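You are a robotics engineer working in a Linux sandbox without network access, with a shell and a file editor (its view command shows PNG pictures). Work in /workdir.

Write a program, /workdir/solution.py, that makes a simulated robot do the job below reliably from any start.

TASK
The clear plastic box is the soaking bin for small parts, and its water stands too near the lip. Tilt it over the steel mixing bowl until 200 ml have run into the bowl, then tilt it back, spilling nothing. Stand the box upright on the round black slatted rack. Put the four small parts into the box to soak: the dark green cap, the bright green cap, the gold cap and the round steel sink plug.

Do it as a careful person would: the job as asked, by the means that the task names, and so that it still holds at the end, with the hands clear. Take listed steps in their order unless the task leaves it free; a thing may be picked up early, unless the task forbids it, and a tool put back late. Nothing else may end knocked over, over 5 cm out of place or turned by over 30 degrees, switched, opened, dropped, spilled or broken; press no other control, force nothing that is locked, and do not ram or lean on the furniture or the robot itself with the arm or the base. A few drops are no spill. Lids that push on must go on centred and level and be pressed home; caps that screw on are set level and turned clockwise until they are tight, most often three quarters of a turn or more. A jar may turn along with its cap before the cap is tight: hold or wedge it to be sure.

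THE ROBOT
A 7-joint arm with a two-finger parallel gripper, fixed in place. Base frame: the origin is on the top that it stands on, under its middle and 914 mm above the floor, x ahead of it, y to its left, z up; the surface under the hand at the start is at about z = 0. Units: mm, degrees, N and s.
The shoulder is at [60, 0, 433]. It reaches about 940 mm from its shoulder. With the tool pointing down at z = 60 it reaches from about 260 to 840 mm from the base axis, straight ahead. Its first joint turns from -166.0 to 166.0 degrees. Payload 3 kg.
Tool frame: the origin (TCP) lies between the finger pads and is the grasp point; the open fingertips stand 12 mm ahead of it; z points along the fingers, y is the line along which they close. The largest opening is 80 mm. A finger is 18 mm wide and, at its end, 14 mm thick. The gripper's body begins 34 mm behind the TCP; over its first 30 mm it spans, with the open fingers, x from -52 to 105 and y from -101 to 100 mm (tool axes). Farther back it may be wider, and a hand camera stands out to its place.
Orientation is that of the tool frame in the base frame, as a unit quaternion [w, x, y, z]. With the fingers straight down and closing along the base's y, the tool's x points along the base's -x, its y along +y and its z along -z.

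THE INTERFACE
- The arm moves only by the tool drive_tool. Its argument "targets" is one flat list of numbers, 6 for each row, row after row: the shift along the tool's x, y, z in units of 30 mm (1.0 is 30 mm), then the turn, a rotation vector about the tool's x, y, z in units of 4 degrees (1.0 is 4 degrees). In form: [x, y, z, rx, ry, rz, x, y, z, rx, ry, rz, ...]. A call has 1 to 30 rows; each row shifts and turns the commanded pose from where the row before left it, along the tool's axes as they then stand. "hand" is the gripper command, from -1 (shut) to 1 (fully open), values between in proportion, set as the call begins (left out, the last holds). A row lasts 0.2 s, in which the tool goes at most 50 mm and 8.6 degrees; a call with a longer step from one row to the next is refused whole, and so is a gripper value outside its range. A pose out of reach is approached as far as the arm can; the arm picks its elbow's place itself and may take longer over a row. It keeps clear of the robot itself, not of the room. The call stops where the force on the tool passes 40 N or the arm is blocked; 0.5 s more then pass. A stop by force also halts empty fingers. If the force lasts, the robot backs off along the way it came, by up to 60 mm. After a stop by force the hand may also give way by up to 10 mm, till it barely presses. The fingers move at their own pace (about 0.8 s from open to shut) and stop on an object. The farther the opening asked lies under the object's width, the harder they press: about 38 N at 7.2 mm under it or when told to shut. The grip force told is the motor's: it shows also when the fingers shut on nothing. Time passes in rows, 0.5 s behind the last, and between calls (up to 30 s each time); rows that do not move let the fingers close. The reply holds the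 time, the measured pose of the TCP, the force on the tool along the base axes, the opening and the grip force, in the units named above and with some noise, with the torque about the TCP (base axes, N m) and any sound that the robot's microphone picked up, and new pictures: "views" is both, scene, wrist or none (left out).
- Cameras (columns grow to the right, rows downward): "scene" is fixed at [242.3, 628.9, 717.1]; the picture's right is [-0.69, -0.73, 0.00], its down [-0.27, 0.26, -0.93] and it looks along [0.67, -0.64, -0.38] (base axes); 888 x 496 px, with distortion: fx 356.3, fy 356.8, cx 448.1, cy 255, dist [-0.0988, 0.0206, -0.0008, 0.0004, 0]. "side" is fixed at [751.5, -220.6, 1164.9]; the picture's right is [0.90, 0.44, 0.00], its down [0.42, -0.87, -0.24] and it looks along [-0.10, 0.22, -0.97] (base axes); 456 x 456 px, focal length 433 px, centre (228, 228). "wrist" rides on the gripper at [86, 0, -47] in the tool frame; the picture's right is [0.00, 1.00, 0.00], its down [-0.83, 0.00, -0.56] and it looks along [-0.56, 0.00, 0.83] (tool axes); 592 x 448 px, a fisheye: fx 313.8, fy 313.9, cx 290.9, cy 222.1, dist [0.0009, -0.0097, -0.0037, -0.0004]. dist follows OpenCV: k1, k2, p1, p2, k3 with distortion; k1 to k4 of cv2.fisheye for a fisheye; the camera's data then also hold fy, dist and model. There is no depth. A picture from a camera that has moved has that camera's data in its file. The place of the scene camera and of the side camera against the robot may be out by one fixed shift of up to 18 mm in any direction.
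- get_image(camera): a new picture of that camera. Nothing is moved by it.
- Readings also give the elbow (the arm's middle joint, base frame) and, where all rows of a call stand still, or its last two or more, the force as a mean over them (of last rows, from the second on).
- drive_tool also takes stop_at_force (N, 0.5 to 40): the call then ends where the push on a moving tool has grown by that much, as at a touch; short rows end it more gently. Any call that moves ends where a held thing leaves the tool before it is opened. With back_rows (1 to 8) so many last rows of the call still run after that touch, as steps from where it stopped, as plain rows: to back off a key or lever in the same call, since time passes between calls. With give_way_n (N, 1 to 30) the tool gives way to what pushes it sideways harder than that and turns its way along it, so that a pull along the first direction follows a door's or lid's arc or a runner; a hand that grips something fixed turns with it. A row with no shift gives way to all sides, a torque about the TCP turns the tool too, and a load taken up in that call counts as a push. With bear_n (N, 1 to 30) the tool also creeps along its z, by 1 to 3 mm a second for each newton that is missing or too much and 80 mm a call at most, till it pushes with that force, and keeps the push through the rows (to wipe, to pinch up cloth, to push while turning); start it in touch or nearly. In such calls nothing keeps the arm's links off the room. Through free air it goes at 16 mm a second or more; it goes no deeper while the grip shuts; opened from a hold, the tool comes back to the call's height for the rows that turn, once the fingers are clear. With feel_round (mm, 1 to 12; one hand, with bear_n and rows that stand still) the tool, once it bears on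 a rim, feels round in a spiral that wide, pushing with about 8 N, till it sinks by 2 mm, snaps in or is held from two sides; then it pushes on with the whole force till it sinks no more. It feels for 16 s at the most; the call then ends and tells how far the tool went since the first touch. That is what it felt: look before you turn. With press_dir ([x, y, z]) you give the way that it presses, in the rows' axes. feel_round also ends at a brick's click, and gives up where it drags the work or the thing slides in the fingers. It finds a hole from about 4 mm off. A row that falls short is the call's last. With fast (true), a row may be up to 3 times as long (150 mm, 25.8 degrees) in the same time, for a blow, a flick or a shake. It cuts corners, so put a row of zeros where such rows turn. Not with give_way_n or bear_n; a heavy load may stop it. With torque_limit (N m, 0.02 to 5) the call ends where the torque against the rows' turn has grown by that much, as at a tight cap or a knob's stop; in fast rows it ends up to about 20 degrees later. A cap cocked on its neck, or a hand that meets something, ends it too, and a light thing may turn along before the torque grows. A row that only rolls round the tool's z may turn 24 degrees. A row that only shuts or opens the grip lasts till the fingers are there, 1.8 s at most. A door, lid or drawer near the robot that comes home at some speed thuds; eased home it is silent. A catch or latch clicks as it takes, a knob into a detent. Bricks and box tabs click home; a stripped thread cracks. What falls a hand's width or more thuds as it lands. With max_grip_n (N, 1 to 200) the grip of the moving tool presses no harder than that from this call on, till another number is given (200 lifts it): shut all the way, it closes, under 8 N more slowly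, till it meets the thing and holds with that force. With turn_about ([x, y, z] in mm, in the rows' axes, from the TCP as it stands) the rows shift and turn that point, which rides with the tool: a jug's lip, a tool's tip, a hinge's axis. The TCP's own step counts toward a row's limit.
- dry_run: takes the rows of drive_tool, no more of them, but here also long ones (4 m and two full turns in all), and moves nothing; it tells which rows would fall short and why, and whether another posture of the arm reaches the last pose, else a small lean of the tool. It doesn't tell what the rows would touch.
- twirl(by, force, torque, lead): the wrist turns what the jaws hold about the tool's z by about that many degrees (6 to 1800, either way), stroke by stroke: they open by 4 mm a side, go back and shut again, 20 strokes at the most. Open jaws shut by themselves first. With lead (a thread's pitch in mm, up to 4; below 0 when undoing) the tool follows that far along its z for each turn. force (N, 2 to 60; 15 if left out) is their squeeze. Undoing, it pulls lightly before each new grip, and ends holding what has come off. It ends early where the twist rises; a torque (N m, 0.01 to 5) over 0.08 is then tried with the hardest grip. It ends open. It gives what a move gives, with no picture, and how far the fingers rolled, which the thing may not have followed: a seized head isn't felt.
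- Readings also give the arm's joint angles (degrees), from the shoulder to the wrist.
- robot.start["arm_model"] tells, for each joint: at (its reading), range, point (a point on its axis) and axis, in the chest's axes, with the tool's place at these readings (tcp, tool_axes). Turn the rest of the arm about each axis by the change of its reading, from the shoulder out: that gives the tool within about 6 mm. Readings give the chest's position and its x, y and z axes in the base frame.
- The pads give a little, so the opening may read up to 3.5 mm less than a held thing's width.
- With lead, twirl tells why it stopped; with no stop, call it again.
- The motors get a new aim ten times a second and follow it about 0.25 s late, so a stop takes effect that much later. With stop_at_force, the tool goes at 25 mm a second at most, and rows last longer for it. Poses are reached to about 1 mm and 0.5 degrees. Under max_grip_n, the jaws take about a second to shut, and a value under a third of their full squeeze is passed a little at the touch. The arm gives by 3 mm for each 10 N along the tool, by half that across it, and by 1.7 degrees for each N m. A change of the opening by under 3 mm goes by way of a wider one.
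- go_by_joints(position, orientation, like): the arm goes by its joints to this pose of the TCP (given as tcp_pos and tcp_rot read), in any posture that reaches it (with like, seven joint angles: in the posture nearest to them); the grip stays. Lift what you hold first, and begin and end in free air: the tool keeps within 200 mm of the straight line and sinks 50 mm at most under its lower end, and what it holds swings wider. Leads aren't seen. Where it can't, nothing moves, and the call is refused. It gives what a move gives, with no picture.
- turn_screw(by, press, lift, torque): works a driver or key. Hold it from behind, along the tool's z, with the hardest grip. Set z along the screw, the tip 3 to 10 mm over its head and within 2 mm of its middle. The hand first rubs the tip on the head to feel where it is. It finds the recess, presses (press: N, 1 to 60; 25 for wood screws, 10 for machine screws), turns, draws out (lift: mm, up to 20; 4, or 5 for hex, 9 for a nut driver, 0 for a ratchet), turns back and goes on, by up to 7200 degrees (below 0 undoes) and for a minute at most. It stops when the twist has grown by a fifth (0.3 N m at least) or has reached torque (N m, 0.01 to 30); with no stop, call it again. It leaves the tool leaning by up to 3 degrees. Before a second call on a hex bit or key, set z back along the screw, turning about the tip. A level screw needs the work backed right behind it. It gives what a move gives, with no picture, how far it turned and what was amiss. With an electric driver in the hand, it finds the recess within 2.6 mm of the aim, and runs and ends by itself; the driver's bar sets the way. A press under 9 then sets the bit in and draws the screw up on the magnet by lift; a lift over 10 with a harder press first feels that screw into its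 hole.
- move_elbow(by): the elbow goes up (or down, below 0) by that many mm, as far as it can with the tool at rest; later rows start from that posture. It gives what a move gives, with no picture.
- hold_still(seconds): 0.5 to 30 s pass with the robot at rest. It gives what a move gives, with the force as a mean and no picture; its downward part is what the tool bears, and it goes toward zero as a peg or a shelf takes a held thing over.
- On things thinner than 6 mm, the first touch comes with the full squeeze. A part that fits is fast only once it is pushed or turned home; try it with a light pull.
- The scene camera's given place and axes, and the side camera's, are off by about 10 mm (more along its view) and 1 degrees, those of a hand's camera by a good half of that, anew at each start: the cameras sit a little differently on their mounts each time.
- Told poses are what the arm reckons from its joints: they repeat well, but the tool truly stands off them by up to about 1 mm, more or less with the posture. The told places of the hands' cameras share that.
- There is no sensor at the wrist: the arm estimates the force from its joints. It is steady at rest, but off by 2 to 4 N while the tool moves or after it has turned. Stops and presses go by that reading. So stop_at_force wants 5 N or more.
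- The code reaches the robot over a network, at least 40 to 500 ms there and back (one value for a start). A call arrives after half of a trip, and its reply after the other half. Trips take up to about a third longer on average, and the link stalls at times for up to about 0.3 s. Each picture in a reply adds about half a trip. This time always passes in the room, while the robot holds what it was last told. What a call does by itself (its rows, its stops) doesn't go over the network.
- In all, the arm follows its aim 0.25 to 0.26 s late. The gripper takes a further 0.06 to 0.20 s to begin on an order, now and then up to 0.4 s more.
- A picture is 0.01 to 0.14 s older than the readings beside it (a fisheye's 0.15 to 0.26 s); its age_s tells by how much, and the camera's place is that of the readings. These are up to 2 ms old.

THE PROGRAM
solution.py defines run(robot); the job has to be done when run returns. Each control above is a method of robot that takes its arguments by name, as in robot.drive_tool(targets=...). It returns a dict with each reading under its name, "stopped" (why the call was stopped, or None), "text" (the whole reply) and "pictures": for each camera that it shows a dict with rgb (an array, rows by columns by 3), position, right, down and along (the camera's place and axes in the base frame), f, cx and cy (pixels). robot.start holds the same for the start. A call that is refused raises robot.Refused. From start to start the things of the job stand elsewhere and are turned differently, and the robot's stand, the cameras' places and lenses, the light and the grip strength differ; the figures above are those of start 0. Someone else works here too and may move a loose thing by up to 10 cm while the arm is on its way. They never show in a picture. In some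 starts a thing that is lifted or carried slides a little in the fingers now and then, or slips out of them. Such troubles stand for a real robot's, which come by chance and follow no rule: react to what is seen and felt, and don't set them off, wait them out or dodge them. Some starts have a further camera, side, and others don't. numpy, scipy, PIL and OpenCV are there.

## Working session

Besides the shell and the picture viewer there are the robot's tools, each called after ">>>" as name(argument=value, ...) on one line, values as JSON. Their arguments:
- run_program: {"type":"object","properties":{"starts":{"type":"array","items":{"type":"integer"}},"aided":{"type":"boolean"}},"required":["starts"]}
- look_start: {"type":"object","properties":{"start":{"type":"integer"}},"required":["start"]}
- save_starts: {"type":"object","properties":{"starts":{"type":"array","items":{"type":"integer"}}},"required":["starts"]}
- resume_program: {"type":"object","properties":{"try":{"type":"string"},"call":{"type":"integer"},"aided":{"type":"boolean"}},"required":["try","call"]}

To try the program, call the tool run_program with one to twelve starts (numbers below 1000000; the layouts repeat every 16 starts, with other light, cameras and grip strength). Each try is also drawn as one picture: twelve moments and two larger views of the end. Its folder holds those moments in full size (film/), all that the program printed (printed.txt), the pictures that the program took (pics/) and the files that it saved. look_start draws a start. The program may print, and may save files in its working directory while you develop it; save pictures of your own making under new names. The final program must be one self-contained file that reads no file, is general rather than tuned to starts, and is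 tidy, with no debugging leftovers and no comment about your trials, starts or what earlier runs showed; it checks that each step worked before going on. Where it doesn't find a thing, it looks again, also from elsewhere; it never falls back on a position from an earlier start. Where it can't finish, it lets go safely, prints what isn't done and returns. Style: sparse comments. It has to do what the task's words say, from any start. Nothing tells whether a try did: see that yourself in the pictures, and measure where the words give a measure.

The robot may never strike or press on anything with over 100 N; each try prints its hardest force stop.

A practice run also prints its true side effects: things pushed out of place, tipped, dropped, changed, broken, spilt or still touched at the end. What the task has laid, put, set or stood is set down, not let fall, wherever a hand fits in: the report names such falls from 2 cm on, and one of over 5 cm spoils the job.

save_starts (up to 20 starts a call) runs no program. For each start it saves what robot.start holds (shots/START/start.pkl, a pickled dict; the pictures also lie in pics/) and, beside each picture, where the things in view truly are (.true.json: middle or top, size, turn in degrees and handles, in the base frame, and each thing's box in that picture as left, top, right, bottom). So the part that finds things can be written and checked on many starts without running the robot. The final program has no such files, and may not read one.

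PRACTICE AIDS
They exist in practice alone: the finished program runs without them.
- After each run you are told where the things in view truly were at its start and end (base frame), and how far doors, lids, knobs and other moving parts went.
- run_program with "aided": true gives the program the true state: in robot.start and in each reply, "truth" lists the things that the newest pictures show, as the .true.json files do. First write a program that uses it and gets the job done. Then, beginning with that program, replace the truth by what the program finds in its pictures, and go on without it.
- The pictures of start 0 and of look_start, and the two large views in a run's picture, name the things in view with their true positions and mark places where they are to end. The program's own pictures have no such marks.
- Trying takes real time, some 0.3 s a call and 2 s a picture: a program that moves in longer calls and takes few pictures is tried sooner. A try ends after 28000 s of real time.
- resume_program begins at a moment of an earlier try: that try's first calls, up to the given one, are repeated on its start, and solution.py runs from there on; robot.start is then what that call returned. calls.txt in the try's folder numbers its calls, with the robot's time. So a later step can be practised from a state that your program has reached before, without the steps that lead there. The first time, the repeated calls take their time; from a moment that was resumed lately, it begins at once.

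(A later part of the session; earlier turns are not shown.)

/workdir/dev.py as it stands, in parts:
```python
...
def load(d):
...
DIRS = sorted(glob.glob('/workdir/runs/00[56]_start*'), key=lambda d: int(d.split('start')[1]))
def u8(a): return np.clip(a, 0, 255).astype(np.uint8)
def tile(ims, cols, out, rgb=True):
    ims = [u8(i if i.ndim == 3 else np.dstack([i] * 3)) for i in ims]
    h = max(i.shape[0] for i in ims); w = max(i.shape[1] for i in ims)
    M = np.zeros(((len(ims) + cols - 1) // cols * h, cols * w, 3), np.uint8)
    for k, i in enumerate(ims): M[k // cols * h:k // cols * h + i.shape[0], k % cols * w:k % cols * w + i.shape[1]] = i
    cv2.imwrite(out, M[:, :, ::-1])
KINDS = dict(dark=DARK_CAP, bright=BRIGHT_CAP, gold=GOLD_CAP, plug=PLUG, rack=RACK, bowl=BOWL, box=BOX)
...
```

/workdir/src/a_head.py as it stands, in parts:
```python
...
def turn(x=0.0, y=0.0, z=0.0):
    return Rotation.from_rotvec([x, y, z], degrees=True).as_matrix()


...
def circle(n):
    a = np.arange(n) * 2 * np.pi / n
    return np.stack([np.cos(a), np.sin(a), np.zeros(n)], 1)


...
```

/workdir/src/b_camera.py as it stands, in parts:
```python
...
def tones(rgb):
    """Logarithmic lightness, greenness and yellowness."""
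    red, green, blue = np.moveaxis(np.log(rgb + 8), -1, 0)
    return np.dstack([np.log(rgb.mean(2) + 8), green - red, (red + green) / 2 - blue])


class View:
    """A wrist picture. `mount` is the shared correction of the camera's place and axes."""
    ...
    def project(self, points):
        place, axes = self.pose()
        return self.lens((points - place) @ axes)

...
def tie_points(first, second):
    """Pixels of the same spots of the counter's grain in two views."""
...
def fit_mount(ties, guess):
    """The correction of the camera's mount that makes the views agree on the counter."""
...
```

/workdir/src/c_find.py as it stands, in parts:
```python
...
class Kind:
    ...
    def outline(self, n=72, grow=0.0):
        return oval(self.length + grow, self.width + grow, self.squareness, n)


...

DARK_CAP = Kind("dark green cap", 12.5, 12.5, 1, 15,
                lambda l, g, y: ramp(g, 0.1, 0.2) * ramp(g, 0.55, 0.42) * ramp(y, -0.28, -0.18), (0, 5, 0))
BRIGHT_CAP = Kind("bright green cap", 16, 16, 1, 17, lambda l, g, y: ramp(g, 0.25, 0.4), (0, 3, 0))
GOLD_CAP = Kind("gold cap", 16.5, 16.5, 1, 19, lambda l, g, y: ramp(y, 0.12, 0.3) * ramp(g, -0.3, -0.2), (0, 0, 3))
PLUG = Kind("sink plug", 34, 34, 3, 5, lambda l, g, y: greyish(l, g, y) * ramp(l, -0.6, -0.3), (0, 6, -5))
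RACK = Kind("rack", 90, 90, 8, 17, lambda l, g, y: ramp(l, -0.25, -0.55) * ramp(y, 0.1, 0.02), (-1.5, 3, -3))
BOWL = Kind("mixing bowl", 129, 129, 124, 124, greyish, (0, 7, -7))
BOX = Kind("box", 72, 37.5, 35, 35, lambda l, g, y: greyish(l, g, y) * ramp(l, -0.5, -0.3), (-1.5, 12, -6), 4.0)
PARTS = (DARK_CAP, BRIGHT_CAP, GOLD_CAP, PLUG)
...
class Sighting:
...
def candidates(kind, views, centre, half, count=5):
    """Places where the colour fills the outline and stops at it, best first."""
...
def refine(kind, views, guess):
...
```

```bash
cd /workdir; sed -i 's/"dark green cap", 12.5, 12.5, 1, 15,/"dark green cap", 11.8, 11.8, 2, 15.5,/; s/"bright green cap", 16, 16, 1, 17,/"bright green cap", 15.2, 15.2, 3, 16,/; s/"gold cap", 16.5, 16.5, 1, 19,/"gold cap", 15.4, 15.4, 2, 19.4,/; s/"sink plug", 34, 34, 3, 5,/"sink plug", 33.1, 33.1, 3.5, 2.5,/; s/"rack", 90, 90, 8, 17,/"rack", 89.7, 89.7, 11.5, 16,/; s/"mixing bowl", 129, 129, 124, 124,/"mixing bowl", 129.8, 129.8, 124, 123,/; s/"box", 72, 37.5, 35, 35,/"box", 71.8, 37.7, 35.1, 35.1,/' src/c_find.py
sed -i '1i import os; os.environ["OMP_NUM_THREADS"]="1"; os.environ["OPENBLAS_NUM_THREADS"]="1"' dev.py
cat > t.py <<'E'
from dev import *
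for d in DIRS:
    V,T,m=load(d); t0=time.time(); out=[]
    S=V['survey']+V['start']
    for n,k in KINDS.items():
        C=candidates(k,S,[450,100],750)
        R=[refine(k,S,c) for c in C]
        e=[np.linalg.norm(r.place[:2]-T[n]['centre'][:2]) for r in R]
        good=[(c.score,r.score,x) for c,r,x in zip(C,R,e) if x<15]; bad=[(c.score,r.score) for c,r,x in zip(C,R,e) if x>=40]
        g=max(good) if good else (0,0,99); b=max(bad,key=lambda s:s[0]*s[1]) if bad else (0,0)
        out.append('%s %.2f/%.2f e%2.0f|%.2f/%.2f%s'%(n[:3],*g,*b,'!' if b[0]*b[1]>=g[0]*g[1] else ' '))
    print(d[-3:],' '.join(out).replace('0.','.'),round(time.time()-t0),flush=True)
E
time python3 t.py
```

```text
100 dar .81/.58 e 2|.18/.79  bri .85/.79 e 1|.00/.00  gol .85/.80 e 2|.55/.37  plu .70/.71 e 4|.84/.44  rac .76/.77 e 1|.40/.42  bow .80/.67 e 2|.59/.33  box .77/.65 e 2|.61/.45  11
101 dar .75/.63 e 1|.21/.87  bri .82/.77 e 1|.00/.00  gol .81/.68 e 1|.38/.32  plu .72/.70 e 3|.39/.29  rac .83/.70 e 1|.18/.26  bow .71/.71 e 3|.55/.42  box .73/.52 e 2|.38/.47  11
102 dar .80/.55 e 1|.17/.83  bri .82/.81 e 1|.00/.00  gol .90/.82 e 1|.55/.35  plu .74/.72 e 2|.42/.53  rac .73/.72 e 0|.38/.53  bow .84/.68 e 3|.50/.27  box .78/.69 e 1|.53/.41  11
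103 dar .78/.64 e 1|.15/.20  bri .82/.78 e 1|.00/.00  gol .83/.68 e 0|.44/.34  plu .75/.75 e 3|.54/.26  rac .48/.68 e 1|.25/.11  bow .70/.60 e 4|.42/.51  box .81/.56 e 3|.43/.47  11
104 dar .79/.63 e 1|.16/.86  bri .81/.78 e 1|.00/.00  gol .85/.77 e 1|.43/.38  plu .71/.73 e 3|.43/.37  rac .80/.72 e 2|.20/.14  bow .73/.62 e 5|.41/.27  box .82/.65 e 2|.50/.28  11
105 dar .79/.67 e 1|.16/.87  bri .84/.80 e 1|.00/.00  gol .81/.78 e 1|.43/.40  plu .71/.73 e 4|.57/.34  rac .83/.75 e 2|.20/.15  bow .78/.70 e 3|.57/.43  box .76/.62 e 2|.44/.33  11
106 dar .82/.70 e 2|.00/.00  bri .83/.82 e 0|.15/.27  gol .81/.78 e 2|.49/.66  plu .61/.66 e 4|.57/.52  rac .78/.77 e 0|.64/.30  bow .76/.64 e 5|.51/.33  box .68/.66 e 0|.68/.44  10
107 dar .80/.68 e 2|.36/.82  bri .81/.74 e 1|.18/.27  gol .85/.83 e 1|.59/.54  plu .66/.76 e 2|.41/.32  rac .72/.71 e 1|.38/.12  bow .73/.72 e 2|.49/.19  box .75/.67 e 1|.70/.47  10
108 dar .79/.66 e 1|.26/.88  bri .82/.79 e 1|.00/.00  gol .86/.77 e 2|.63/.99  plu .64/.68 e 3|.38/.29  rac .83/.76 e 2|.45/.34  bow .76/.67 e 2|.45/.25  box .72/.73 e 2|.68/.24  9
109 dar .83/.70 e 2|.20/.87  bri .80/.81 e 1|.16/.26  gol .80/.73 e 1|.49/.93  plu .62/.67 e 4|.66/.43  rac .81/.75 e 1|.30/.45  bow .85/.74 e 6|.55/.26  box .76/.76 e 2|.78/.44  10
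110 dar .80/.63 e 1|.00/.00  bri .81/.83 e 1|.00/.00  gol .82/.75 e 0|.59/.95  plu .68/.72 e 3|.64/.45  rac .78/.74 e 0|.28/.52  bow .66/.60 e 4|.52/.21  box .72/.75 e 1|.53/.50  9
111 dar .75/.50 e 2|.18/.83  bri .83/.78 e 1|.00/.00  gol .91/.82 e 0|.53/.36  plu .71/.68 e 3|.76/.64  rac .79/.77 e 0|.41/.37  bow .79/.64 e 2|.58/.33  box .68/.66 e 1|.61/.53  10
112 dar .82/.71 e 1|.17/.84  bri .85/.82 e 1|.00/.00  gol .85/.80 e 2|.43/.39  plu .57/.53 e 4|.58/.35  rac .80/.78 e 1|.23/.45  bow .72/.74 e 2|.47/.65  box .80/.68 e 1|.55/.30  10
113 dar .79/.67 e 2|.21/.10  bri .82/.80 e 1|.00/.00  gol .81/.82 e 2|.48/.44  plu .65/.64 e 2|.63/.36  rac .82/.75 e 1|.20/.35  bow .71/.64 e 4|.59/.22  box .68/.68 e 1|.62/.47  10
114 dar .83/.71 e 1|.31/.84  bri .82/.78 e 2|.18/.27  gol .88/.80 e 1|.53/.89  plu .64/.83 e 5|.38/.25  rac .78/.75 e 2|.34/.42  bow .82/.74 e 5|.48/.28  box .69/.70 e 2|.79/.46  10
115 dar .83/.74 e 0|.24/.82  bri .84/.78 e 2|.18/.30  gol .80/.76 e 1|.44/.56  plu .65/.59 e 4|.39/.35  rac .81/.77 e 1|.38/.15  bow .77/.69 e 3|.52/.22  box .75/.74 e 2|.52/.34  10
real	2m54.678s
user	2m52.547s
sys	0m3.058s
```

```bash
cd /workdir; cat >> dev.py <<'E'
import json
def pic(f, mount, opening=3, neutral=None):
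    p = json.load(open(f[:-4] + '.json')); p['rgb'] = cv2.imread(f)[:, :, ::-1].copy()
    return View(p, opening, mount, neutral)
def toolpose(v):
    R = v.told_axes @ CAMERA_AXES.T
    return v.told_place - R @ CAMERA_PLACE, R
def draw(im, px, col=(255, 0, 0), s=1):
    for u, w in px: cv2.circle(im, (int((u + .5) * s * 16 - 8), int((w + .5) * s * 16 - 8)), 14, col, -1, cv2.LINE_AA, 4)
E
cat > t.py <<'E'
from dev import *
m=np.zeros(6); P=lambda n,o=3,ne=None: pic(f'runs/004_start4/pics/{n:03d}_wrist.png',m,o,ne)
v0,v1,v40,v42,v2=P(0,80),P(1,36),P(40,28),P(42,28),P(2,36)
ne=(tones(v1.rgb)-v1.tones)[0,0]
for i in range(2):
    ties=[tie_points(a,b) for a,b in ((v0,v1),(v0,v40),(v0,v42),(v1,v42),(v1,v40),(v1,v2))]
    m[:]=fit_mount(ties,m); print(m,[len(t[2]) for t in ties])
np.save('runs/004_start4/mount.npy',m)
s=refine(BOX,[v1],Sighting(np.array([607,-184,0.]),82)); print(s)
G=turn(x=-5)@np.diag([-1.,1,-1]); gp=np.array([0,39.5,47])
def rrect(a,b,r,n=12):
    t=np.linspace(0,np.pi/2,n); q=np.vstack([np.c_[np.full(n,a),np.linspace(0,b-r,n,endpoint=False)],np.c_[a-r+r*np.cos(t),b-r+r*np.sin(t)],np.c_[np.linspace(a-r,0,2*n)[1:],np.full(2*n-1,b)]])
    h=np.vstack([q,q[::-1][1:-1]*[-1,1]]); return np.c_[np.vstack([h,-h]),np.zeros(2*len(h))]
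ims=[]
for n,lv in ((4,35.1),(7,35.1),(28,12),(31,12)):
    v=P(n,3,ne); p,R=toolpose(v); B=R@G.T; c=p-B@gp
    im=u8(v.rgb*1.2).copy()
    draw(im,v.project((rrect(81,45,24)+[0,0,59])@B.T+c))
    k=(lv-35.1)*np.tan(np.radians(5))
    draw(im,v.project((BOX.outline(grow=k)+[0,0,lv])@B.T+c),(255,255,0))
    ims.append([im,128+900*(v.soft[...,1]-.06),128+500*(v.soft[...,2]+.1)])
tile([cv2.resize(i[j],None,fx=1,fy=1)[30:420,:380] for j in range(3) for i in ims],4,'v/a.png')
E
python3 t.py
```

```text
[-1.42  2.17  2.87  0.37  0.04  0.16] [57, 59, 52, 34, 89, 53]
[-1.42  2.17  2.9   0.36  0.04  0.16] [58, 58, 54, 33, 88, 54]
Sighting(place=array([ 607.74, -183.51,    0.  ]), yaw=np.float64(81.65732765483301), score=np.float64(0.9262844141582727))
```

View /workdir/v/a.png

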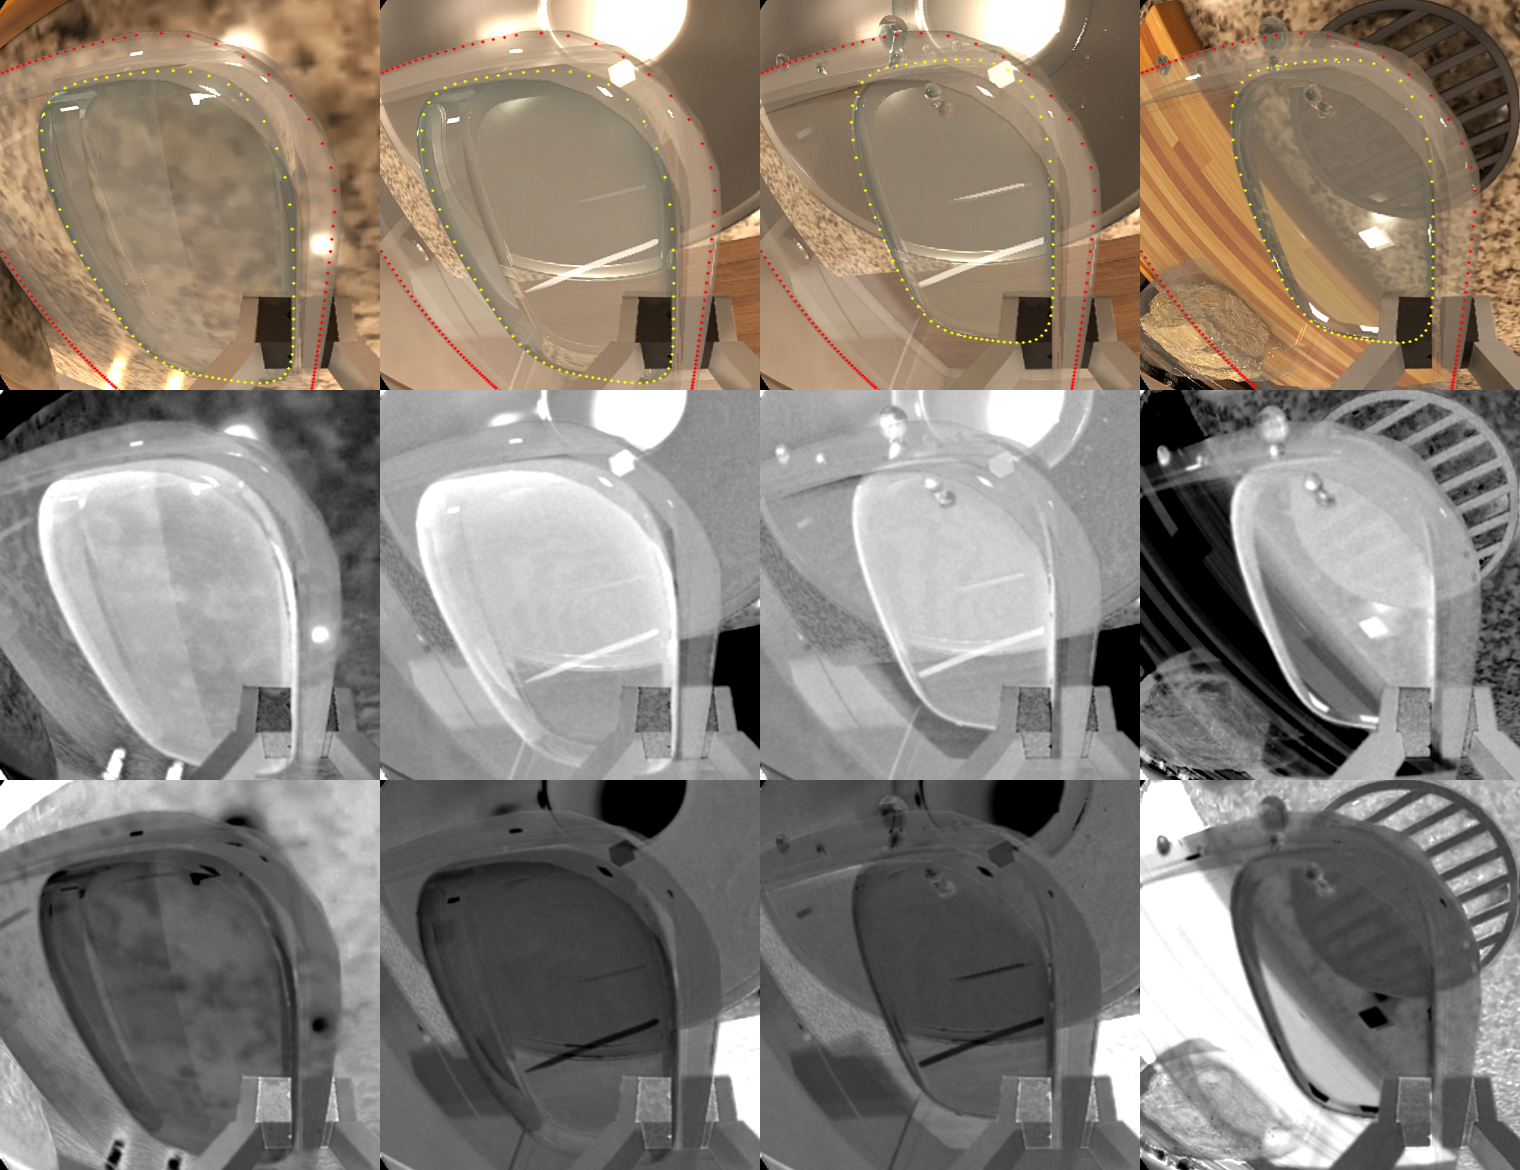

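```bash
cd /workdir && ls && cat src/a_head.py src/b_camera.py
```

```text
cam.py
dev.py
e1.py
e2.py
e3.py
e4.py
kin.py
lib.py
mont.py
pics
runs
shots
solution.py
src
start0
summ.py
t.py
v
"""Pour 200 ml from the soaking box into the bowl, stand the box on the rack and put four small parts into it."""
import itertools
from dataclasses import dataclass

import cv2
import numpy as np
from scipy import ndimage
from scipy.optimize import brentq, least_squares, minimize
from scipy.spatial.transform import Rotation


# ---------------------------------------------------------------- geometry

def turn(x=0.0, y=0.0, z=0.0):
    return Rotation.from_rotvec([x, y, z], degrees=True).as_matrix()


def rotvec(matrix):
    return Rotation.from_matrix(matrix).as_rotvec(degrees=True)


def wrap(angle, low=-180.0, period=360.0):
    return (angle - low) % period + low


def at(point, z):
    return np.array([point[0], point[1], z], float)


def circle(n):
    a = np.arange(n) * 2 * np.pi / n
    return np.stack([np.cos(a), np.sin(a), np.zeros(n)], 1)


def grid(centre, half, step, z=0.0):
    ticks = np.arange(-half, half + step / 2, step)
    x, y = np.meshgrid(centre[0] + ticks, centre[1] + ticks)
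    return np.dstack([x, y, np.full_like(x, z)])


def blur(image, sigma):
    return cv2.GaussianBlur(image, (0, 0), sigma)


# ---------------------------------------------------------------- wrist camera

def tones(rgb):
    """Logarithmic lightness, greenness and yellowness."""
    red, green, blue = np.moveaxis(np.log(rgb + 8), -1, 0)
    return np.dstack([np.log(rgb.mean(2) + 8), green - red, (red + green) / 2 - blue])


class View:
    """A wrist picture. `mount` is the shared correction of the camera's place and axes."""

    def __init__(self, picture, opening, mount, neutral=None):
        self.rgb = picture["rgb"].astype(np.float32)
        self.told_place = np.array(picture["position"], float)
        self.told_axes = np.array([picture["right"], picture["down"], picture["along"]], float).T
        self.focal = np.array([picture["f"], picture["fy"]])
        self.middle = np.array([picture["cx"], picture["cy"]])
        self.dist = np.array(picture["dist"], float)
        self.mount = mount
        self.clear = self.unhidden(opening)
        self.tones = tones(self.rgb)
        self.tones -= self.counter_tone() if neutral is None else neutral
        self.soft = blur(self.tones, 0.8)

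    def pose(self, mount=None):
        mount = self.mount if mount is None else mount
        return self.told_place + self.told_axes @ mount[:3], self.told_axes @ turn(*mount[3:])

    def bend(self, angle):
        return angle * np.polyval([*self.dist[::-1], 1.0], angle * angle)

    def lens(self, local):
        radius = np.hypot(local[..., 0], local[..., 1]) + 1e-9
        angle = np.minimum(np.arctan2(radius, local[..., 2]), 1.4)
        return self.middle + self.focal * local[..., :2] * (self.bend(angle) / radius)[..., None]

    def project(self, points):
        place, axes = self.pose()
        return self.lens((points - place) @ axes)

    def hit(self, pixels, z=0.0, mount=None):
        flat = (np.asarray(pixels, float) - self.middle) / self.focal
        radius = np.linalg.norm(flat, axis=-1, keepdims=True) + 1e-9
        angle = radius.copy()
        for _ in range(6):
            angle += radius - self.bend(angle)
        place, axes = self.pose(mount)
        rays = np.concatenate([flat / radius * np.sin(angle), np.cos(angle)], -1) @ axes.T
        return place + rays * ((z - place[2]) / np.minimum(rays[..., 2], -0.02))[..., None]

    def unhidden(self, opening):
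        rows, columns = self.rgb.shape[:2]
        mask = np.zeros((rows, columns), np.uint8)
        cv2.circle(mask, tuple(int(v) for v in self.middle), int(1.01 * self.focal[0]), 1, -1)
        mask[:3] = mask[:, :3] = mask[:, -3:] = 0
        mask[int(0.87 * rows):] = 0
        for side in (-1, 1):
            corners = [(x, side * (opening / 2 + y), z) for x in (-13, 13)
                       for y, z in ((-4, 15), (18, 15), (-4, -34), (32, -34), (32, -20))]
            pixels = self.lens((np.array(corners) - CAMERA_PLACE) @ CAMERA_AXES)
            cv2.fillConvexPoly(mask, cv2.convexHull(pixels.astype(np.int32)), 0)
        return mask

    def counter_tone(self):
        """Tones of the speckled counter, which has more grain in all directions than anything else."""
        light = blur(self.tones[..., 0], 1.0)
        gx, gy = cv2.Sobel(light, -1, 1, 0), cv2.Sobel(light, -1, 0, 1)
        xx, yy, xy = (blur(np.clip(v, -0.3, 0.3), 6.0) for v in (gx * gx, gy * gy, gx * gy))
        grain = (xx + yy - np.hypot(xx - yy, 2 * xy)) * self.clear * (light > np.log(45))
        return np.median(self.tones[grain > np.percentile(grain, 90)], axis=0)

    def sample(self, points, image=None):
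        """Values of the picture at world points (rows x columns x 3), and which of them are in sight."""
        pixels = self.project(points).astype(np.float32)
        image = self.rgb if image is None else image
        values = cv2.remap(image, pixels, None, cv2.INTER_LINEAR, borderMode=cv2.BORDER_REPLICATE)
        return values, cv2.remap(self.clear, pixels, None, cv2.INTER_NEAREST) > 0


CAMERA_PLACE = np.array([86.0, 0.0, -47.0])
CAMERA_AXES = np.array([[0.0, -0.8268, -0.5625], [1.0, 0.0, 0.0], [0.0, -0.5625, 0.8268]])


def tie_points(first, second):
    """Pixels of the same spots of the counter's grain in two views."""
    low, high = sorted((first, second), key=lambda v: v.told_place[2])
    step = float(np.clip(high.told_place[2] / 330, 0.7, 1.6))
    centre = (2 * low.hit(low.middle) + high.hit(high.middle)) / 3
    points = grid(centre, 260 * step, step)
    images, seen = [], np.ones(points.shape[:2], np.uint8)
    for view in (first, second):
        values, clear = view.sample(points)
        grey = np.log(values.mean(2) + 10)
        images.append(blur(grey, 1.0) - blur(grey, 6.0))
        seen &= clear
    half, reach = 16, int(22 / step)
    margin = half + reach
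    seen = cv2.erode(seen, np.ones((2 * half + 1,) * 2, np.uint8))
    pairs = []
    for i, j in itertools.product(range(margin, len(points) - margin, 26), repeat=2):
        if not seen[i, j]:
            continue
        patch = images[0][i - half:i + half + 1, j - half:j + half + 1]
        field = images[1][i - margin:i + margin + 1, j - margin:j + margin + 1]
        match = cv2.matchTemplate(field, patch, cv2.TM_CCOEFF_NORMED)
        _, best, _, (u, v) = cv2.minMaxLoc(match)
        if best < 0.7 or not (0 < u < 2 * reach and 0 < v < 2 * reach):
            continue
        shift = [u - reach + vertex(match[v, u - 1:u + 2]), v - reach + vertex(match[v - 1:v + 2, u]), 0]
        cv2.circle(match, (u, v), 5, 0, -1)
        if match.max() < best - 0.2:
            pairs.append((first.project(points[i, j]), second.project(points[i, j] + step * np.array(shift))))
    return first, second, np.array(pairs).reshape(-1, 2, 2), step


def vertex(three):
    return 0.5 * (three[0] - three[2]) / min(three[0] - 2 * three[1] + three[2], -1e-9)


def fit_mount(ties, guess):
    """The correction of the camera's mount that makes the views agree on the counter."""
    def misfit(mount):
        gaps = [(a.hit(pixels[:, 0], 0, mount) - b.hit(pixels[:, 1], 0, mount))[:, :2].ravel() / step
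                for a, b, pixels, step in ties if len(pixels)]
        return np.concatenate(gaps + [mount / [10, 10, 10, 1, 1, 1]])

    rough = least_squares(misfit, guess, loss="soft_l1", f_scale=1.0).x
    return least_squares(misfit, rough, loss="cauchy", f_scale=0.7).x
```

```bash
cd /workdir && cat src/c_find.py dev.py
```

```text
# ---------------------------------------------------------------- finding things

def ramp(value, low, high):
    return np.clip((value - low) / (high - low), 0, 1)


@dataclass(frozen=True)
class Kind:
    """A thing's outline, its colour against the counter and the change of tones across its edge."""
    name: str
    length: float
    width: float
    low: float
    high: float
    colour: callable
    edge: tuple
    squareness: float = 2.0

    def outline(self, n=72, grow=0.0):
        return oval(self.length + grow, self.width + grow, self.squareness, n)


def oval(length, width, squareness, n):
    rays = circle(n) * [length, width, 0]
    return rays / np.linalg.norm(rays[:, :2] / [length, width], squareness, axis=1, keepdims=True)


def greyish(light, green, yellow):
    return ramp(green, 0.025, 0.06) * ramp(yellow, -0.06, -0.11) * ramp(green, 0.26, 0.2)


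DARK_CAP = Kind("dark green cap", 11.8, 11.8, 2, 15.5,
                lambda l, g, y: ramp(g, 0.1, 0.2) * ramp(g, 0.55, 0.42) * ramp(y, -0.28, -0.18), (0, 5, 0))
BRIGHT_CAP = Kind("bright green cap", 15.2, 15.2, 3, 16, lambda l, g, y: ramp(g, 0.25, 0.4), (0, 3, 0))
GOLD_CAP = Kind("gold cap", 15.4, 15.4, 2, 19.4, lambda l, g, y: ramp(y, 0.12, 0.3) * ramp(g, -0.3, -0.2), (0, 0, 3))
PLUG = Kind("sink plug", 33.1, 33.1, 3.5, 2.5, lambda l, g, y: greyish(l, g, y) * ramp(l, -0.6, -0.3), (0, 6, -5))
RACK = Kind("rack", 89.7, 89.7, 11.5, 16, lambda l, g, y: ramp(l, -0.25, -0.55) * ramp(y, 0.1, 0.02), (-1.5, 3, -3))
BOWL = Kind("mixing bowl", 129.8, 129.8, 124, 123, greyish, (0, 7, -7))
BOX = Kind("box", 71.8, 37.7, 35.1, 35.1, lambda l, g, y: greyish(l, g, y) * ramp(l, -0.5, -0.3), (-1.5, 12, -6), 4.0)
PARTS = (DARK_CAP, BRIGHT_CAP, GOLD_CAP, PLUG)


@dataclass
class Sighting:
    place: np.ndarray
    yaw: float = 0.0
    score: float = 0.0


def candidates(kind, views, centre, half, count=5):
    """Places where the colour fills the outline and stops at it, best first."""
    step = max(kind.width / 9, 2.0)
    points = grid(centre, half, step, (kind.low + kind.high) / 2)
    border = float(np.clip(kind.width / 2, 10, 25))
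    maps = []
    for view in views:
        colour, clear = view.sample(points, blur(kind.colour(*np.moveaxis(view.tones, -1, 0)), 1.0))
        distance = np.linalg.norm(points - view.told_place, axis=2)
        weight = (clear * (view.told_place[2] > 0.5 * distance) * 400 / np.maximum(distance, 250)).astype(np.float32)
        maps.append((colour * weight, weight))
    colour, weight = np.sum(maps, axis=0)
    yaws = [0] if kind.length == kind.width else range(0, 180, 10)
    scores = []
    for yaw in yaws:
        inner, outer, far = (stamp(kind.outline(grow=g) @ turn(z=yaw).T, kind.length + 2 * border, step)
                             for g in (0, border / 3, border * 4 / 3))
        inside, ring = (cv2.filter2D(colour, -1, k / k.sum()) / (cv2.filter2D(weight, -1, k / k.sum()) + 0.03)
                        for k in (inner, far - outer))
        seen = cv2.filter2D((weight > 0).astype(np.float32), -1, inner / inner.sum())
        scores.append((inside - ring) * ramp(seen, 0.2, 0.6))
    best = np.max(scores, axis=0)
    peaks = np.argwhere((best == ndimage.maximum_filter(best, int(1.5 * kind.length / step))) & (best > 0.15))
    found = [Sighting(at(points[i, j], 0), yaws[int(np.argmax([s[i, j] for s in scores]))], best[i, j])
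             for i, j in peaks]
    return sorted(found, key=lambda s: -s.score)[:count]


def stamp(outline, half, step):
    n = int(half / step) + 1
    image = np.zeros((2 * n + 1,) * 2, np.float32)
    return cv2.fillConvexPoly(image, np.round(16 * (outline[:, :2] / step + n)).astype(np.int32), 1, shift=4)


def across(view, points, tangents, offsets, image=None):
    """Tones at pixel offsets outside (+) and inside (-) a contour that runs anticlockwise from above."""
    pixels = view.project(points)
    along = view.project(points + 0.1 * tangents) - pixels
    outward = np.stack([-along[:, 1], along[:, 0]], 1) / (np.linalg.norm(along, axis=1, keepdims=True) + 1e-9)
    spots = (pixels + np.reshape(offsets, (-1, 1, 1)) * outward).astype(np.float32)
    values = cv2.remap(view.soft if image is None else image, spots, None, cv2.INTER_LINEAR,
                       borderMode=cv2.BORDER_REPLICATE)
    return values, (cv2.remap(view.clear, spots, None, cv2.INTER_NEAREST) > 0).all(0)


def edge_fit(kind, view, place, yaw, gap):
    """Summed edge strength along the outline's part in sight, and that part's share."""
    ring = kind.outline() @ turn(z=yaw).T
    tangents = np.roll(ring, -1, 0) - np.roll(ring, 1, 0)
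    points = ring + place
    near = np.cross(tangents, view.told_place - points)[:, 2] < 0
    points[:, 2] += np.where(near, kind.low, kind.high)
    values, clear = across(view, points, tangents, [-gap, gap])
    return np.tanh((values[0] - values[1]) @ kind.edge)[clear].sum() / len(ring), clear.mean()


def refine(kind, views, guess):
    views = [v for v in views if edge_fit(kind, v, guess.place, guess.yaw, 2)[1] > 0.15]
    if not views:
        return Sighting(guess.place, guess.yaw, 0.0)
    free = 2 if kind.length == kind.width else 3

    def score(x, gap):
        place = np.array([x[0], x[1], guess.place[2]])
        strength, share = np.sum([edge_fit(kind, v, place, x[2] if free == 3 else 0, gap) for v in views], axis=0)
        return strength / max(share, 0.35)

    x = np.array([guess.place[0], guess.place[1], guess.yaw])[:free]
    for gap, size in ((4.0, max(kind.width / 8, 4)), (1.5, 1.5)):
        x = climb(lambda x: score(x, gap), x, [size] * free)
    return Sighting(at(x, guess.place[2]), x[2] if free == 3 else 0.0, score(x, 1.5))


def climb(score, start, sizes):
    simplex = np.vstack([start, start + np.diag(sizes)])
    options = dict(initial_simplex=simplex, xatol=0.05, fatol=1e-3, maxfev=100 * len(start))
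    return minimize(lambda x: -score(x), start, method="Nelder-Mead", options=options).x

import os; os.environ["OMP_NUM_THREADS"]="1"; os.environ["OPENBLAS_NUM_THREADS"]="1"
import glob, pickle, os, sys, time
import numpy as np
for f in sorted(glob.glob('/workdir/src/*.py')):
    exec(compile(open(f).read(), f, 'exec'))
def load(d):
    log = pickle.load(open(d + '/log.pkl', 'rb'))
    mount = np.zeros(6)
    if os.path.exists(d + '/mount.npy'): mount[:] = np.load(d + '/mount.npy')
    V = {}; T = {}
    for tag, o in log:
        V.setdefault(tag, []).append(View(o['pictures']['wrist'], o['grip_width'], mount))
        for t in o.get('truth', []):
            n = t['name']
            if n == 'lid': n = 'gold' if t['size'][2] > 19 else 'bright'
            n = {'food box': 'box', 'steel mixing bowl': 'bowl', 'trivet': 'rack', 'green bottle cap': 'dark'}.get(n, n)
            T[n] = t
    return V, T, mount
DIRS = sorted(glob.glob('/workdir/runs/00[56]_start*'), key=lambda d: int(d.split('start')[1]))
def u8(a): return np.clip(a, 0, 255).astype(np.uint8)
def tile(ims, cols, out, rgb=True):
    ims = [u8(i if i.ndim == 3 else np.dstack([i] * 3)) for i in ims]
    h = max(i.shape[0] for i in ims); w = max(i.shape[1] for i in ims)
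    M = np.zeros(((len(ims) + cols - 1) // cols * h, cols * w, 3), np.uint8)
    for k, i in enumerate(ims): M[k // cols * h:k // cols * h + i.shape[0], k % cols * w:k % cols * w + i.shape[1]] = i
    cv2.imwrite(out, M[:, :, ::-1])
KINDS = dict(dark=DARK_CAP, bright=BRIGHT_CAP, gold=GOLD_CAP, plug=PLUG, rack=RACK, bowl=BOWL, box=BOX)
np.set_printoptions(precision=2, suppress=True, linewidth=200)
import json
def pic(f, mount, opening=3, neutral=None):
    p = json.load(open(f[:-4] + '.json')); p['rgb'] = cv2.imread(f)[:, :, ::-1].copy()
    return View(p, opening, mount, neutral)
def toolpose(v):
    R = v.told_axes @ CAMERA_AXES.T
    return v.told_place - R @ CAMERA_PLACE, R
def draw(im, px, col=(255, 0, 0), s=1):
    for u, w in px: cv2.circle(im, (int((u + .5) * s * 16 - 8), int((w + .5) * s * 16 - 8)), 14, col, -1, cv2.LINE_AA, 4)
```

```bash
cd /workdir && cat lib.py e3.py e4.py kin.py summ.py; ls runs
```

```text
import numpy as np, cv2, time
from scipy.spatial.transform import Rotation as Rot

def rv(v): return Rot.from_rotvec(np.radians(v)).as_matrix()
def qmat(q): return Rot.from_quat([q[1], q[2], q[3], q[0]]).as_matrix()
def down(yaw, lean=0.0):
    return rv([0, 0, yaw]) @ rv([0, -lean, 0]) @ np.diag([-1.0, 1, -1])

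class Arm:
    def __init__(s, robot):
        s.r = robot; s.take(robot.start); s.p, s.R = s.mp.copy(), s.mR.copy()
    def take(s, o):
        s.o = o; s.mp = np.array(o['tcp_pos'], float); s.mR = qmat(o['tcp_rot']); return o
    def rows(s, poses):
        out = []; p, R = s.p, s.R
        for q, Q in poses:
            out += list(R.T @ (q - p) / 30) + list(np.degrees(Rot.from_matrix(R.T @ Q).as_rotvec()) / 4)
            p, R = q, Q
        return [float(x) for x in out]
    def path(s, p, R, v=45, w=8, n=None):
        p = np.array(p, float)
        d = Rot.from_matrix(R @ s.R.T).as_rotvec()
        n = n or max(1, int(np.ceil(max(np.linalg.norm(p - s.p) / v, np.degrees(np.linalg.norm(d)) / w))))
        return [(s.p + (p - s.p) * k / n, Rot.from_rotvec(d * k / n).as_matrix() @ s.R) for k in range(1, n + 1)]
    def run(s, poses, **kw):
        views = kw.pop('views', None)
        while poses:
            c, poses = poses[:30], poses[30:]
            k = dict(kw)
            if views and not poses: k['views'] = views
            o = s.take(s.r.drive_tool(targets=s.rows(c), **k))
            s.p, s.R = c[-1]
            err = np.linalg.norm(s.mp - s.p)
            if o['stopped'] or err > 5:
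                print('STOP', o['stopped'], err, o['text']); s.p, s.R = s.mp.copy(), s.mR.copy(); break
        return o
    def go(s, p, R=None, v=45, w=8, still=0, **kw):
        R = s.R if R is None else R
        P = s.path(p, R, v, w)
        return s.run(P + [P[-1]] * still, **kw)
def thing(o, name):
    return [t for t in o['truth'] if t['name'] == name]
def ease(a, p, R, v=25, w=5, nmin=3):
    p = np.array(p, float)
    d = Rot.from_matrix(R @ a.R.T).as_rotvec()
    n = max(nmin, int(np.ceil(1.57 * max(np.linalg.norm(p - a.p) / v, np.degrees(np.linalg.norm(d)) / w))))
    f = (1 - np.cos(np.pi * np.arange(1, n + 1) / n)) / 2
    return [(a.p + (p - a.p) * k, Rot.from_rotvec(d * k).as_matrix() @ a.R) for k in f]
def rep(tag, o, a=None):
    print(tag, o['time'], o['tcp_pos'], None if a is None else (a.mp - a.p).round(1), None if a is None else np.degrees(Rot.from_matrix(a.mR @ a.R.T).as_rotvec()).round(1), 'F', o.get('mean force', o['wrist_force']), o['grip_width'], o['gripper_force'], np.round(o['joint angles']), [(t['centre'], t['yaw'], t['tilt'], t['foot_top_z']) for t in o.get('truth', []) if t['name'] == 'food box'], [l for l in o['text'].split('\n') if 'reach' in l or 'sound' in l or 'hear' in l])
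def run(robot):
    a = Arm(robot)
    T = robot.start['truth']
    g = lambda n: [t for t in T if t['name'] == n]
    b = g('food box')[0]; c = np.array(b['centre']); c[2] = 0
    az = np.degrees(np.arctan2(c[1], c[0] - 60))
    yaw = az + (b['yaw'] - az + 30) % 180 - 30
    G = rv([-5, 0, 0]) @ np.diag([-1.0, 1, -1]); gp = np.array([0, 39.5, 46])
    B = rv([0, 0, yaw])
    p = c + B @ gp
    a.go(p + [0, 0, 100], B @ G, hand=-0.1, still=2, views='wrist')
    o = a.go(p, v=15, still=2, views='wrist'); rep('at', o, a)
    o = a.go(p, still=6, hand=-1, views='wrist'); rep('shut', o, a)
    o = a.run(ease(a, p + [0, 0, 145], a.R, 15), views='wrist'); rep('up', o, a)
    w = np.array(g('steel mixing bowl')[0]['centre'])
    az = np.degrees(np.arctan2(w[1], w[0] - 60)); r = min(np.hypot(w[1], w[0] - 60) - 20, 835)
    A = rv([0, 0, az]); lip = np.array([-78, 0, 59])
    def pose(t):
        Bt = A @ rv([0, 0, 80]) @ rv([0, -t, 0])
        low = (Bt @ (np.array([-68, 0, 0]) - lip))[2]
        L = np.array([60, 0, 0]) + A @ np.array([r, 15, 143 - low])
        return L + Bt @ (gp - lip), Bt @ G
    o = a.run(ease(a, *pose(0)), views='both'); rep('over', o, a)
    t0 = 0
    for t in (10, 18, 22, 26, 30, 35, 40, 45, 48):
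        o = a.run([pose(x) for x in np.linspace(t0, t, int(t - t0) * 2 // (2 if t < 20 else 1) + 1)[1:]], views='wrist'); rep(f't{t}', o, a); t0 = t
    for i in range(3):
        o = a.go(a.p, still=8, views='both'); rep('hold', o, a)
    robot.get_image(camera='side')
    for t in (35, 20, 0):
        o = a.run([pose(x) for x in np.linspace(t0, t, 10)[1:]] + [pose(t)] * 5, views='wrist'); rep(f't{t}', o, a); t0 = t
    k = np.array(g('trivet')[0]['centre']); k[2] = 18
    B = rv([0, 0, np.degrees(np.arctan2(k[1], k[0] - 60))])
    p = k + B @ gp
    o = a.run(ease(a, p + [0, 0, 125], B @ G), views='wrist'); rep('rack', o, a)
    o = a.run(ease(a, p + [0, 0, 8], B @ G), views='wrist'); rep('rack', o, a)
    for z in (4, 2, 0, -1):
        o = a.go(p + [0, 0, z], still=3); rep('down', o, a)
    o = a.go(a.p, still=6, hand=-0.3, views='wrist'); rep('open', o, a)
    o = a.go(p + [0, 0, 100], v=15, still=2, views='both'); rep('up', o, a)
    o = a.go(a.p + [0, 0, 150]); 
    o = a.go(np.array([60, 0, 0]) + A @ np.array([700, 0, 330]), A @ down(0), still=2, views='both'); rep('bowl', o, a)
    robot.get_image(camera='side')
import pickle
def run(robot):
    a = Arm(robot)
    log = []
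    seen = {}
    def note(tag, o):
        for t in o.get('truth', []):
            seen[t['name'] + str(t.get('size'))] = t
        log.append((tag, {k: v for k, v in o.items()}))
        pass
    note('start', robot.start)
    S = np.array([60, 0, 0])
    azim = lambda c: np.degrees(np.arctan2(c[1], c[0] - 60))
    def orbit(az, r, z, psi, lean, tag):
        az0 = azim(a.p); r0 = np.hypot(a.p[0] - 60, a.p[1]); z0 = a.p[2]
        Rl0 = rv([0, 0, -az0]) @ a.R; Rl1 = down(psi, lean)
        d = Rot.from_matrix(Rl1 @ Rl0.T).as_rotvec()
        n = int(np.ceil(max(abs(az - az0) * max(r, r0) / 57 + abs(r - r0) + abs(z - z0), 1) / 45 + np.degrees(np.linalg.norm(d)) / 8))
        n = max(n, int(np.ceil((abs(az - az0) + np.degrees(np.linalg.norm(d))) / 8)))
        P = []
        for k in np.arange(1, n + 1) / n:
            A = rv([0, 0, az0 + k * (az - az0)])
            P.append((S + A @ np.array([r0 + k * (r - r0), 0, z0 + k * (z - z0)]), A @ Rot.from_rotvec(d * k).as_matrix() @ Rl0))
        note(tag, a.run(P + [P[-1]] * 2, views='wrist'))
    for az in ((-40, 0, 40) if azim(a.p) < 0 else (40, 0, -40)):
        orbit(az, 480, 430, 0, -15, 'survey')
    g = lambda n: [t for k, t in sorted(seen.items()) if t['name'] == n]
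    def look(tag, c, yaw, h, lean=0, back=0):
        R = down(yaw, lean)
        p = np.array([c[0], c[1], h]) - rv([0, 0, yaw]) @ np.array([back, 0, 0])
        note(tag, a.go(p, R, still=2, views='wrist'))
    w = np.array(g('steel mixing bowl')[0]['centre'])
    orbit(azim(w), 700, 340, 0, -5, 'bowl')
    b = g('food box')[0]; c = np.array(b['centre']); az = azim(c)
    look('box', c, az, 220, 0, 30)
    yaw = az + (b['yaw'] - az + 30) % 180 - 30
    look('boxA', c, yaw, 170, 0, 10)
    look('boxB', c, yaw + (90 if yaw - az < 45 else -90), 170, 0, 30)
    for t in g('green bottle cap') + g('lid') + g('plug'):
        c = np.array(t['centre'])
        look('part', c, azim(c), 170, 0, 10 if np.hypot(c[0] - 60, c[1]) > 350 else -40)
    k = np.array(g('trivet')[0]['centre'])
    orbit(azim(k), max(340, np.hypot(k[0] - 60, k[1]) + 40), 260, 0, -15, 'rack')
    pickle.dump(log, open('log.pkl', 'wb'))
import numpy as np, pickle
from scipy.spatial.transform import Rotation as Rot
from scipy.optimize import least_squares
from lib import rv
class Kin:
    def __init__(s, st):
        m = st['arm_model']; o = np.array(st['chest position'])
        s.at = np.array(m['at']); s.lim = np.array(m['range']); s.pt = np.array(m['point']) + o
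        s.ax = np.array(m['axis']); s.ax /= np.linalg.norm(s.ax, axis=1)[:, None]
        s.tcp = np.array(m['tcp']) + o; s.R = np.array(m['tool_axes']).T
    def fk(s, q):
        R = np.eye(3); t = np.zeros(3); P = []; A = []
        for i in range(7):
            P.append(R @ s.pt[i] + t); A.append(R @ s.ax[i])
            Ri = rv(s.ax[i] * (q[i] - s.at[i]))
            t = t + R @ (s.pt[i] - Ri @ s.pt[i]); R = R @ Ri
        return R @ s.tcp + t, R @ s.R, np.array(P), np.array(A)
    def ik(s, p, R, q0, it=60):
        q = np.array(q0, float)
        for _ in range(it):
            x, Q, P, A = s.fk(q)
            e = np.r_[p - x, 200 * Rot.from_matrix(R @ Q.T).as_rotvec()]
            J = np.vstack([np.cross(A, x - P).T, 200 * A.T])
            dq = np.degrees(J.T @ np.linalg.solve(J @ J.T + 100 * np.eye(6), e))
            dq *= min(1, 15 / (np.abs(dq).max() + 1e-9))
            q = np.clip(q + dq, s.lim[:, 0], s.lim[:, 1])
            if np.linalg.norm(e) < .05: break
        return q, np.linalg.norm(e)
import json,pickle,glob
for s in range(16):
    d=pickle.load(open(f'shots/{s}/start.pkl','rb'))
    print('==',s,d['tcp_pos'],d['tcp_rot'],list(d['pictures']),d['chest position'],d['joint angles'])
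    T={}
    for f in sorted(glob.glob(f'shots/{s}/pics/*.true.json')):
        for t in json.load(open(f))['things']:
            if 'kataifi' in t['name']: continue
            T[(t['name'],tuple(t['centre']))]=t
    for k,t in sorted(T.items()): print('   ',t['name'],t['centre'],t.get('size'),t.get('yaw'),t.get('tilt'),t.get('foot_top_z'),t.get('handles',''))
002_start0
003_start4
004_start4
005_start100
005_start101
005_start102
005_start103
005_start104
005_start105
005_start106
005_start107
006_start108
006_start109
006_start110
006_start111
006_start112
006_start113
006_start114
006_start115
```

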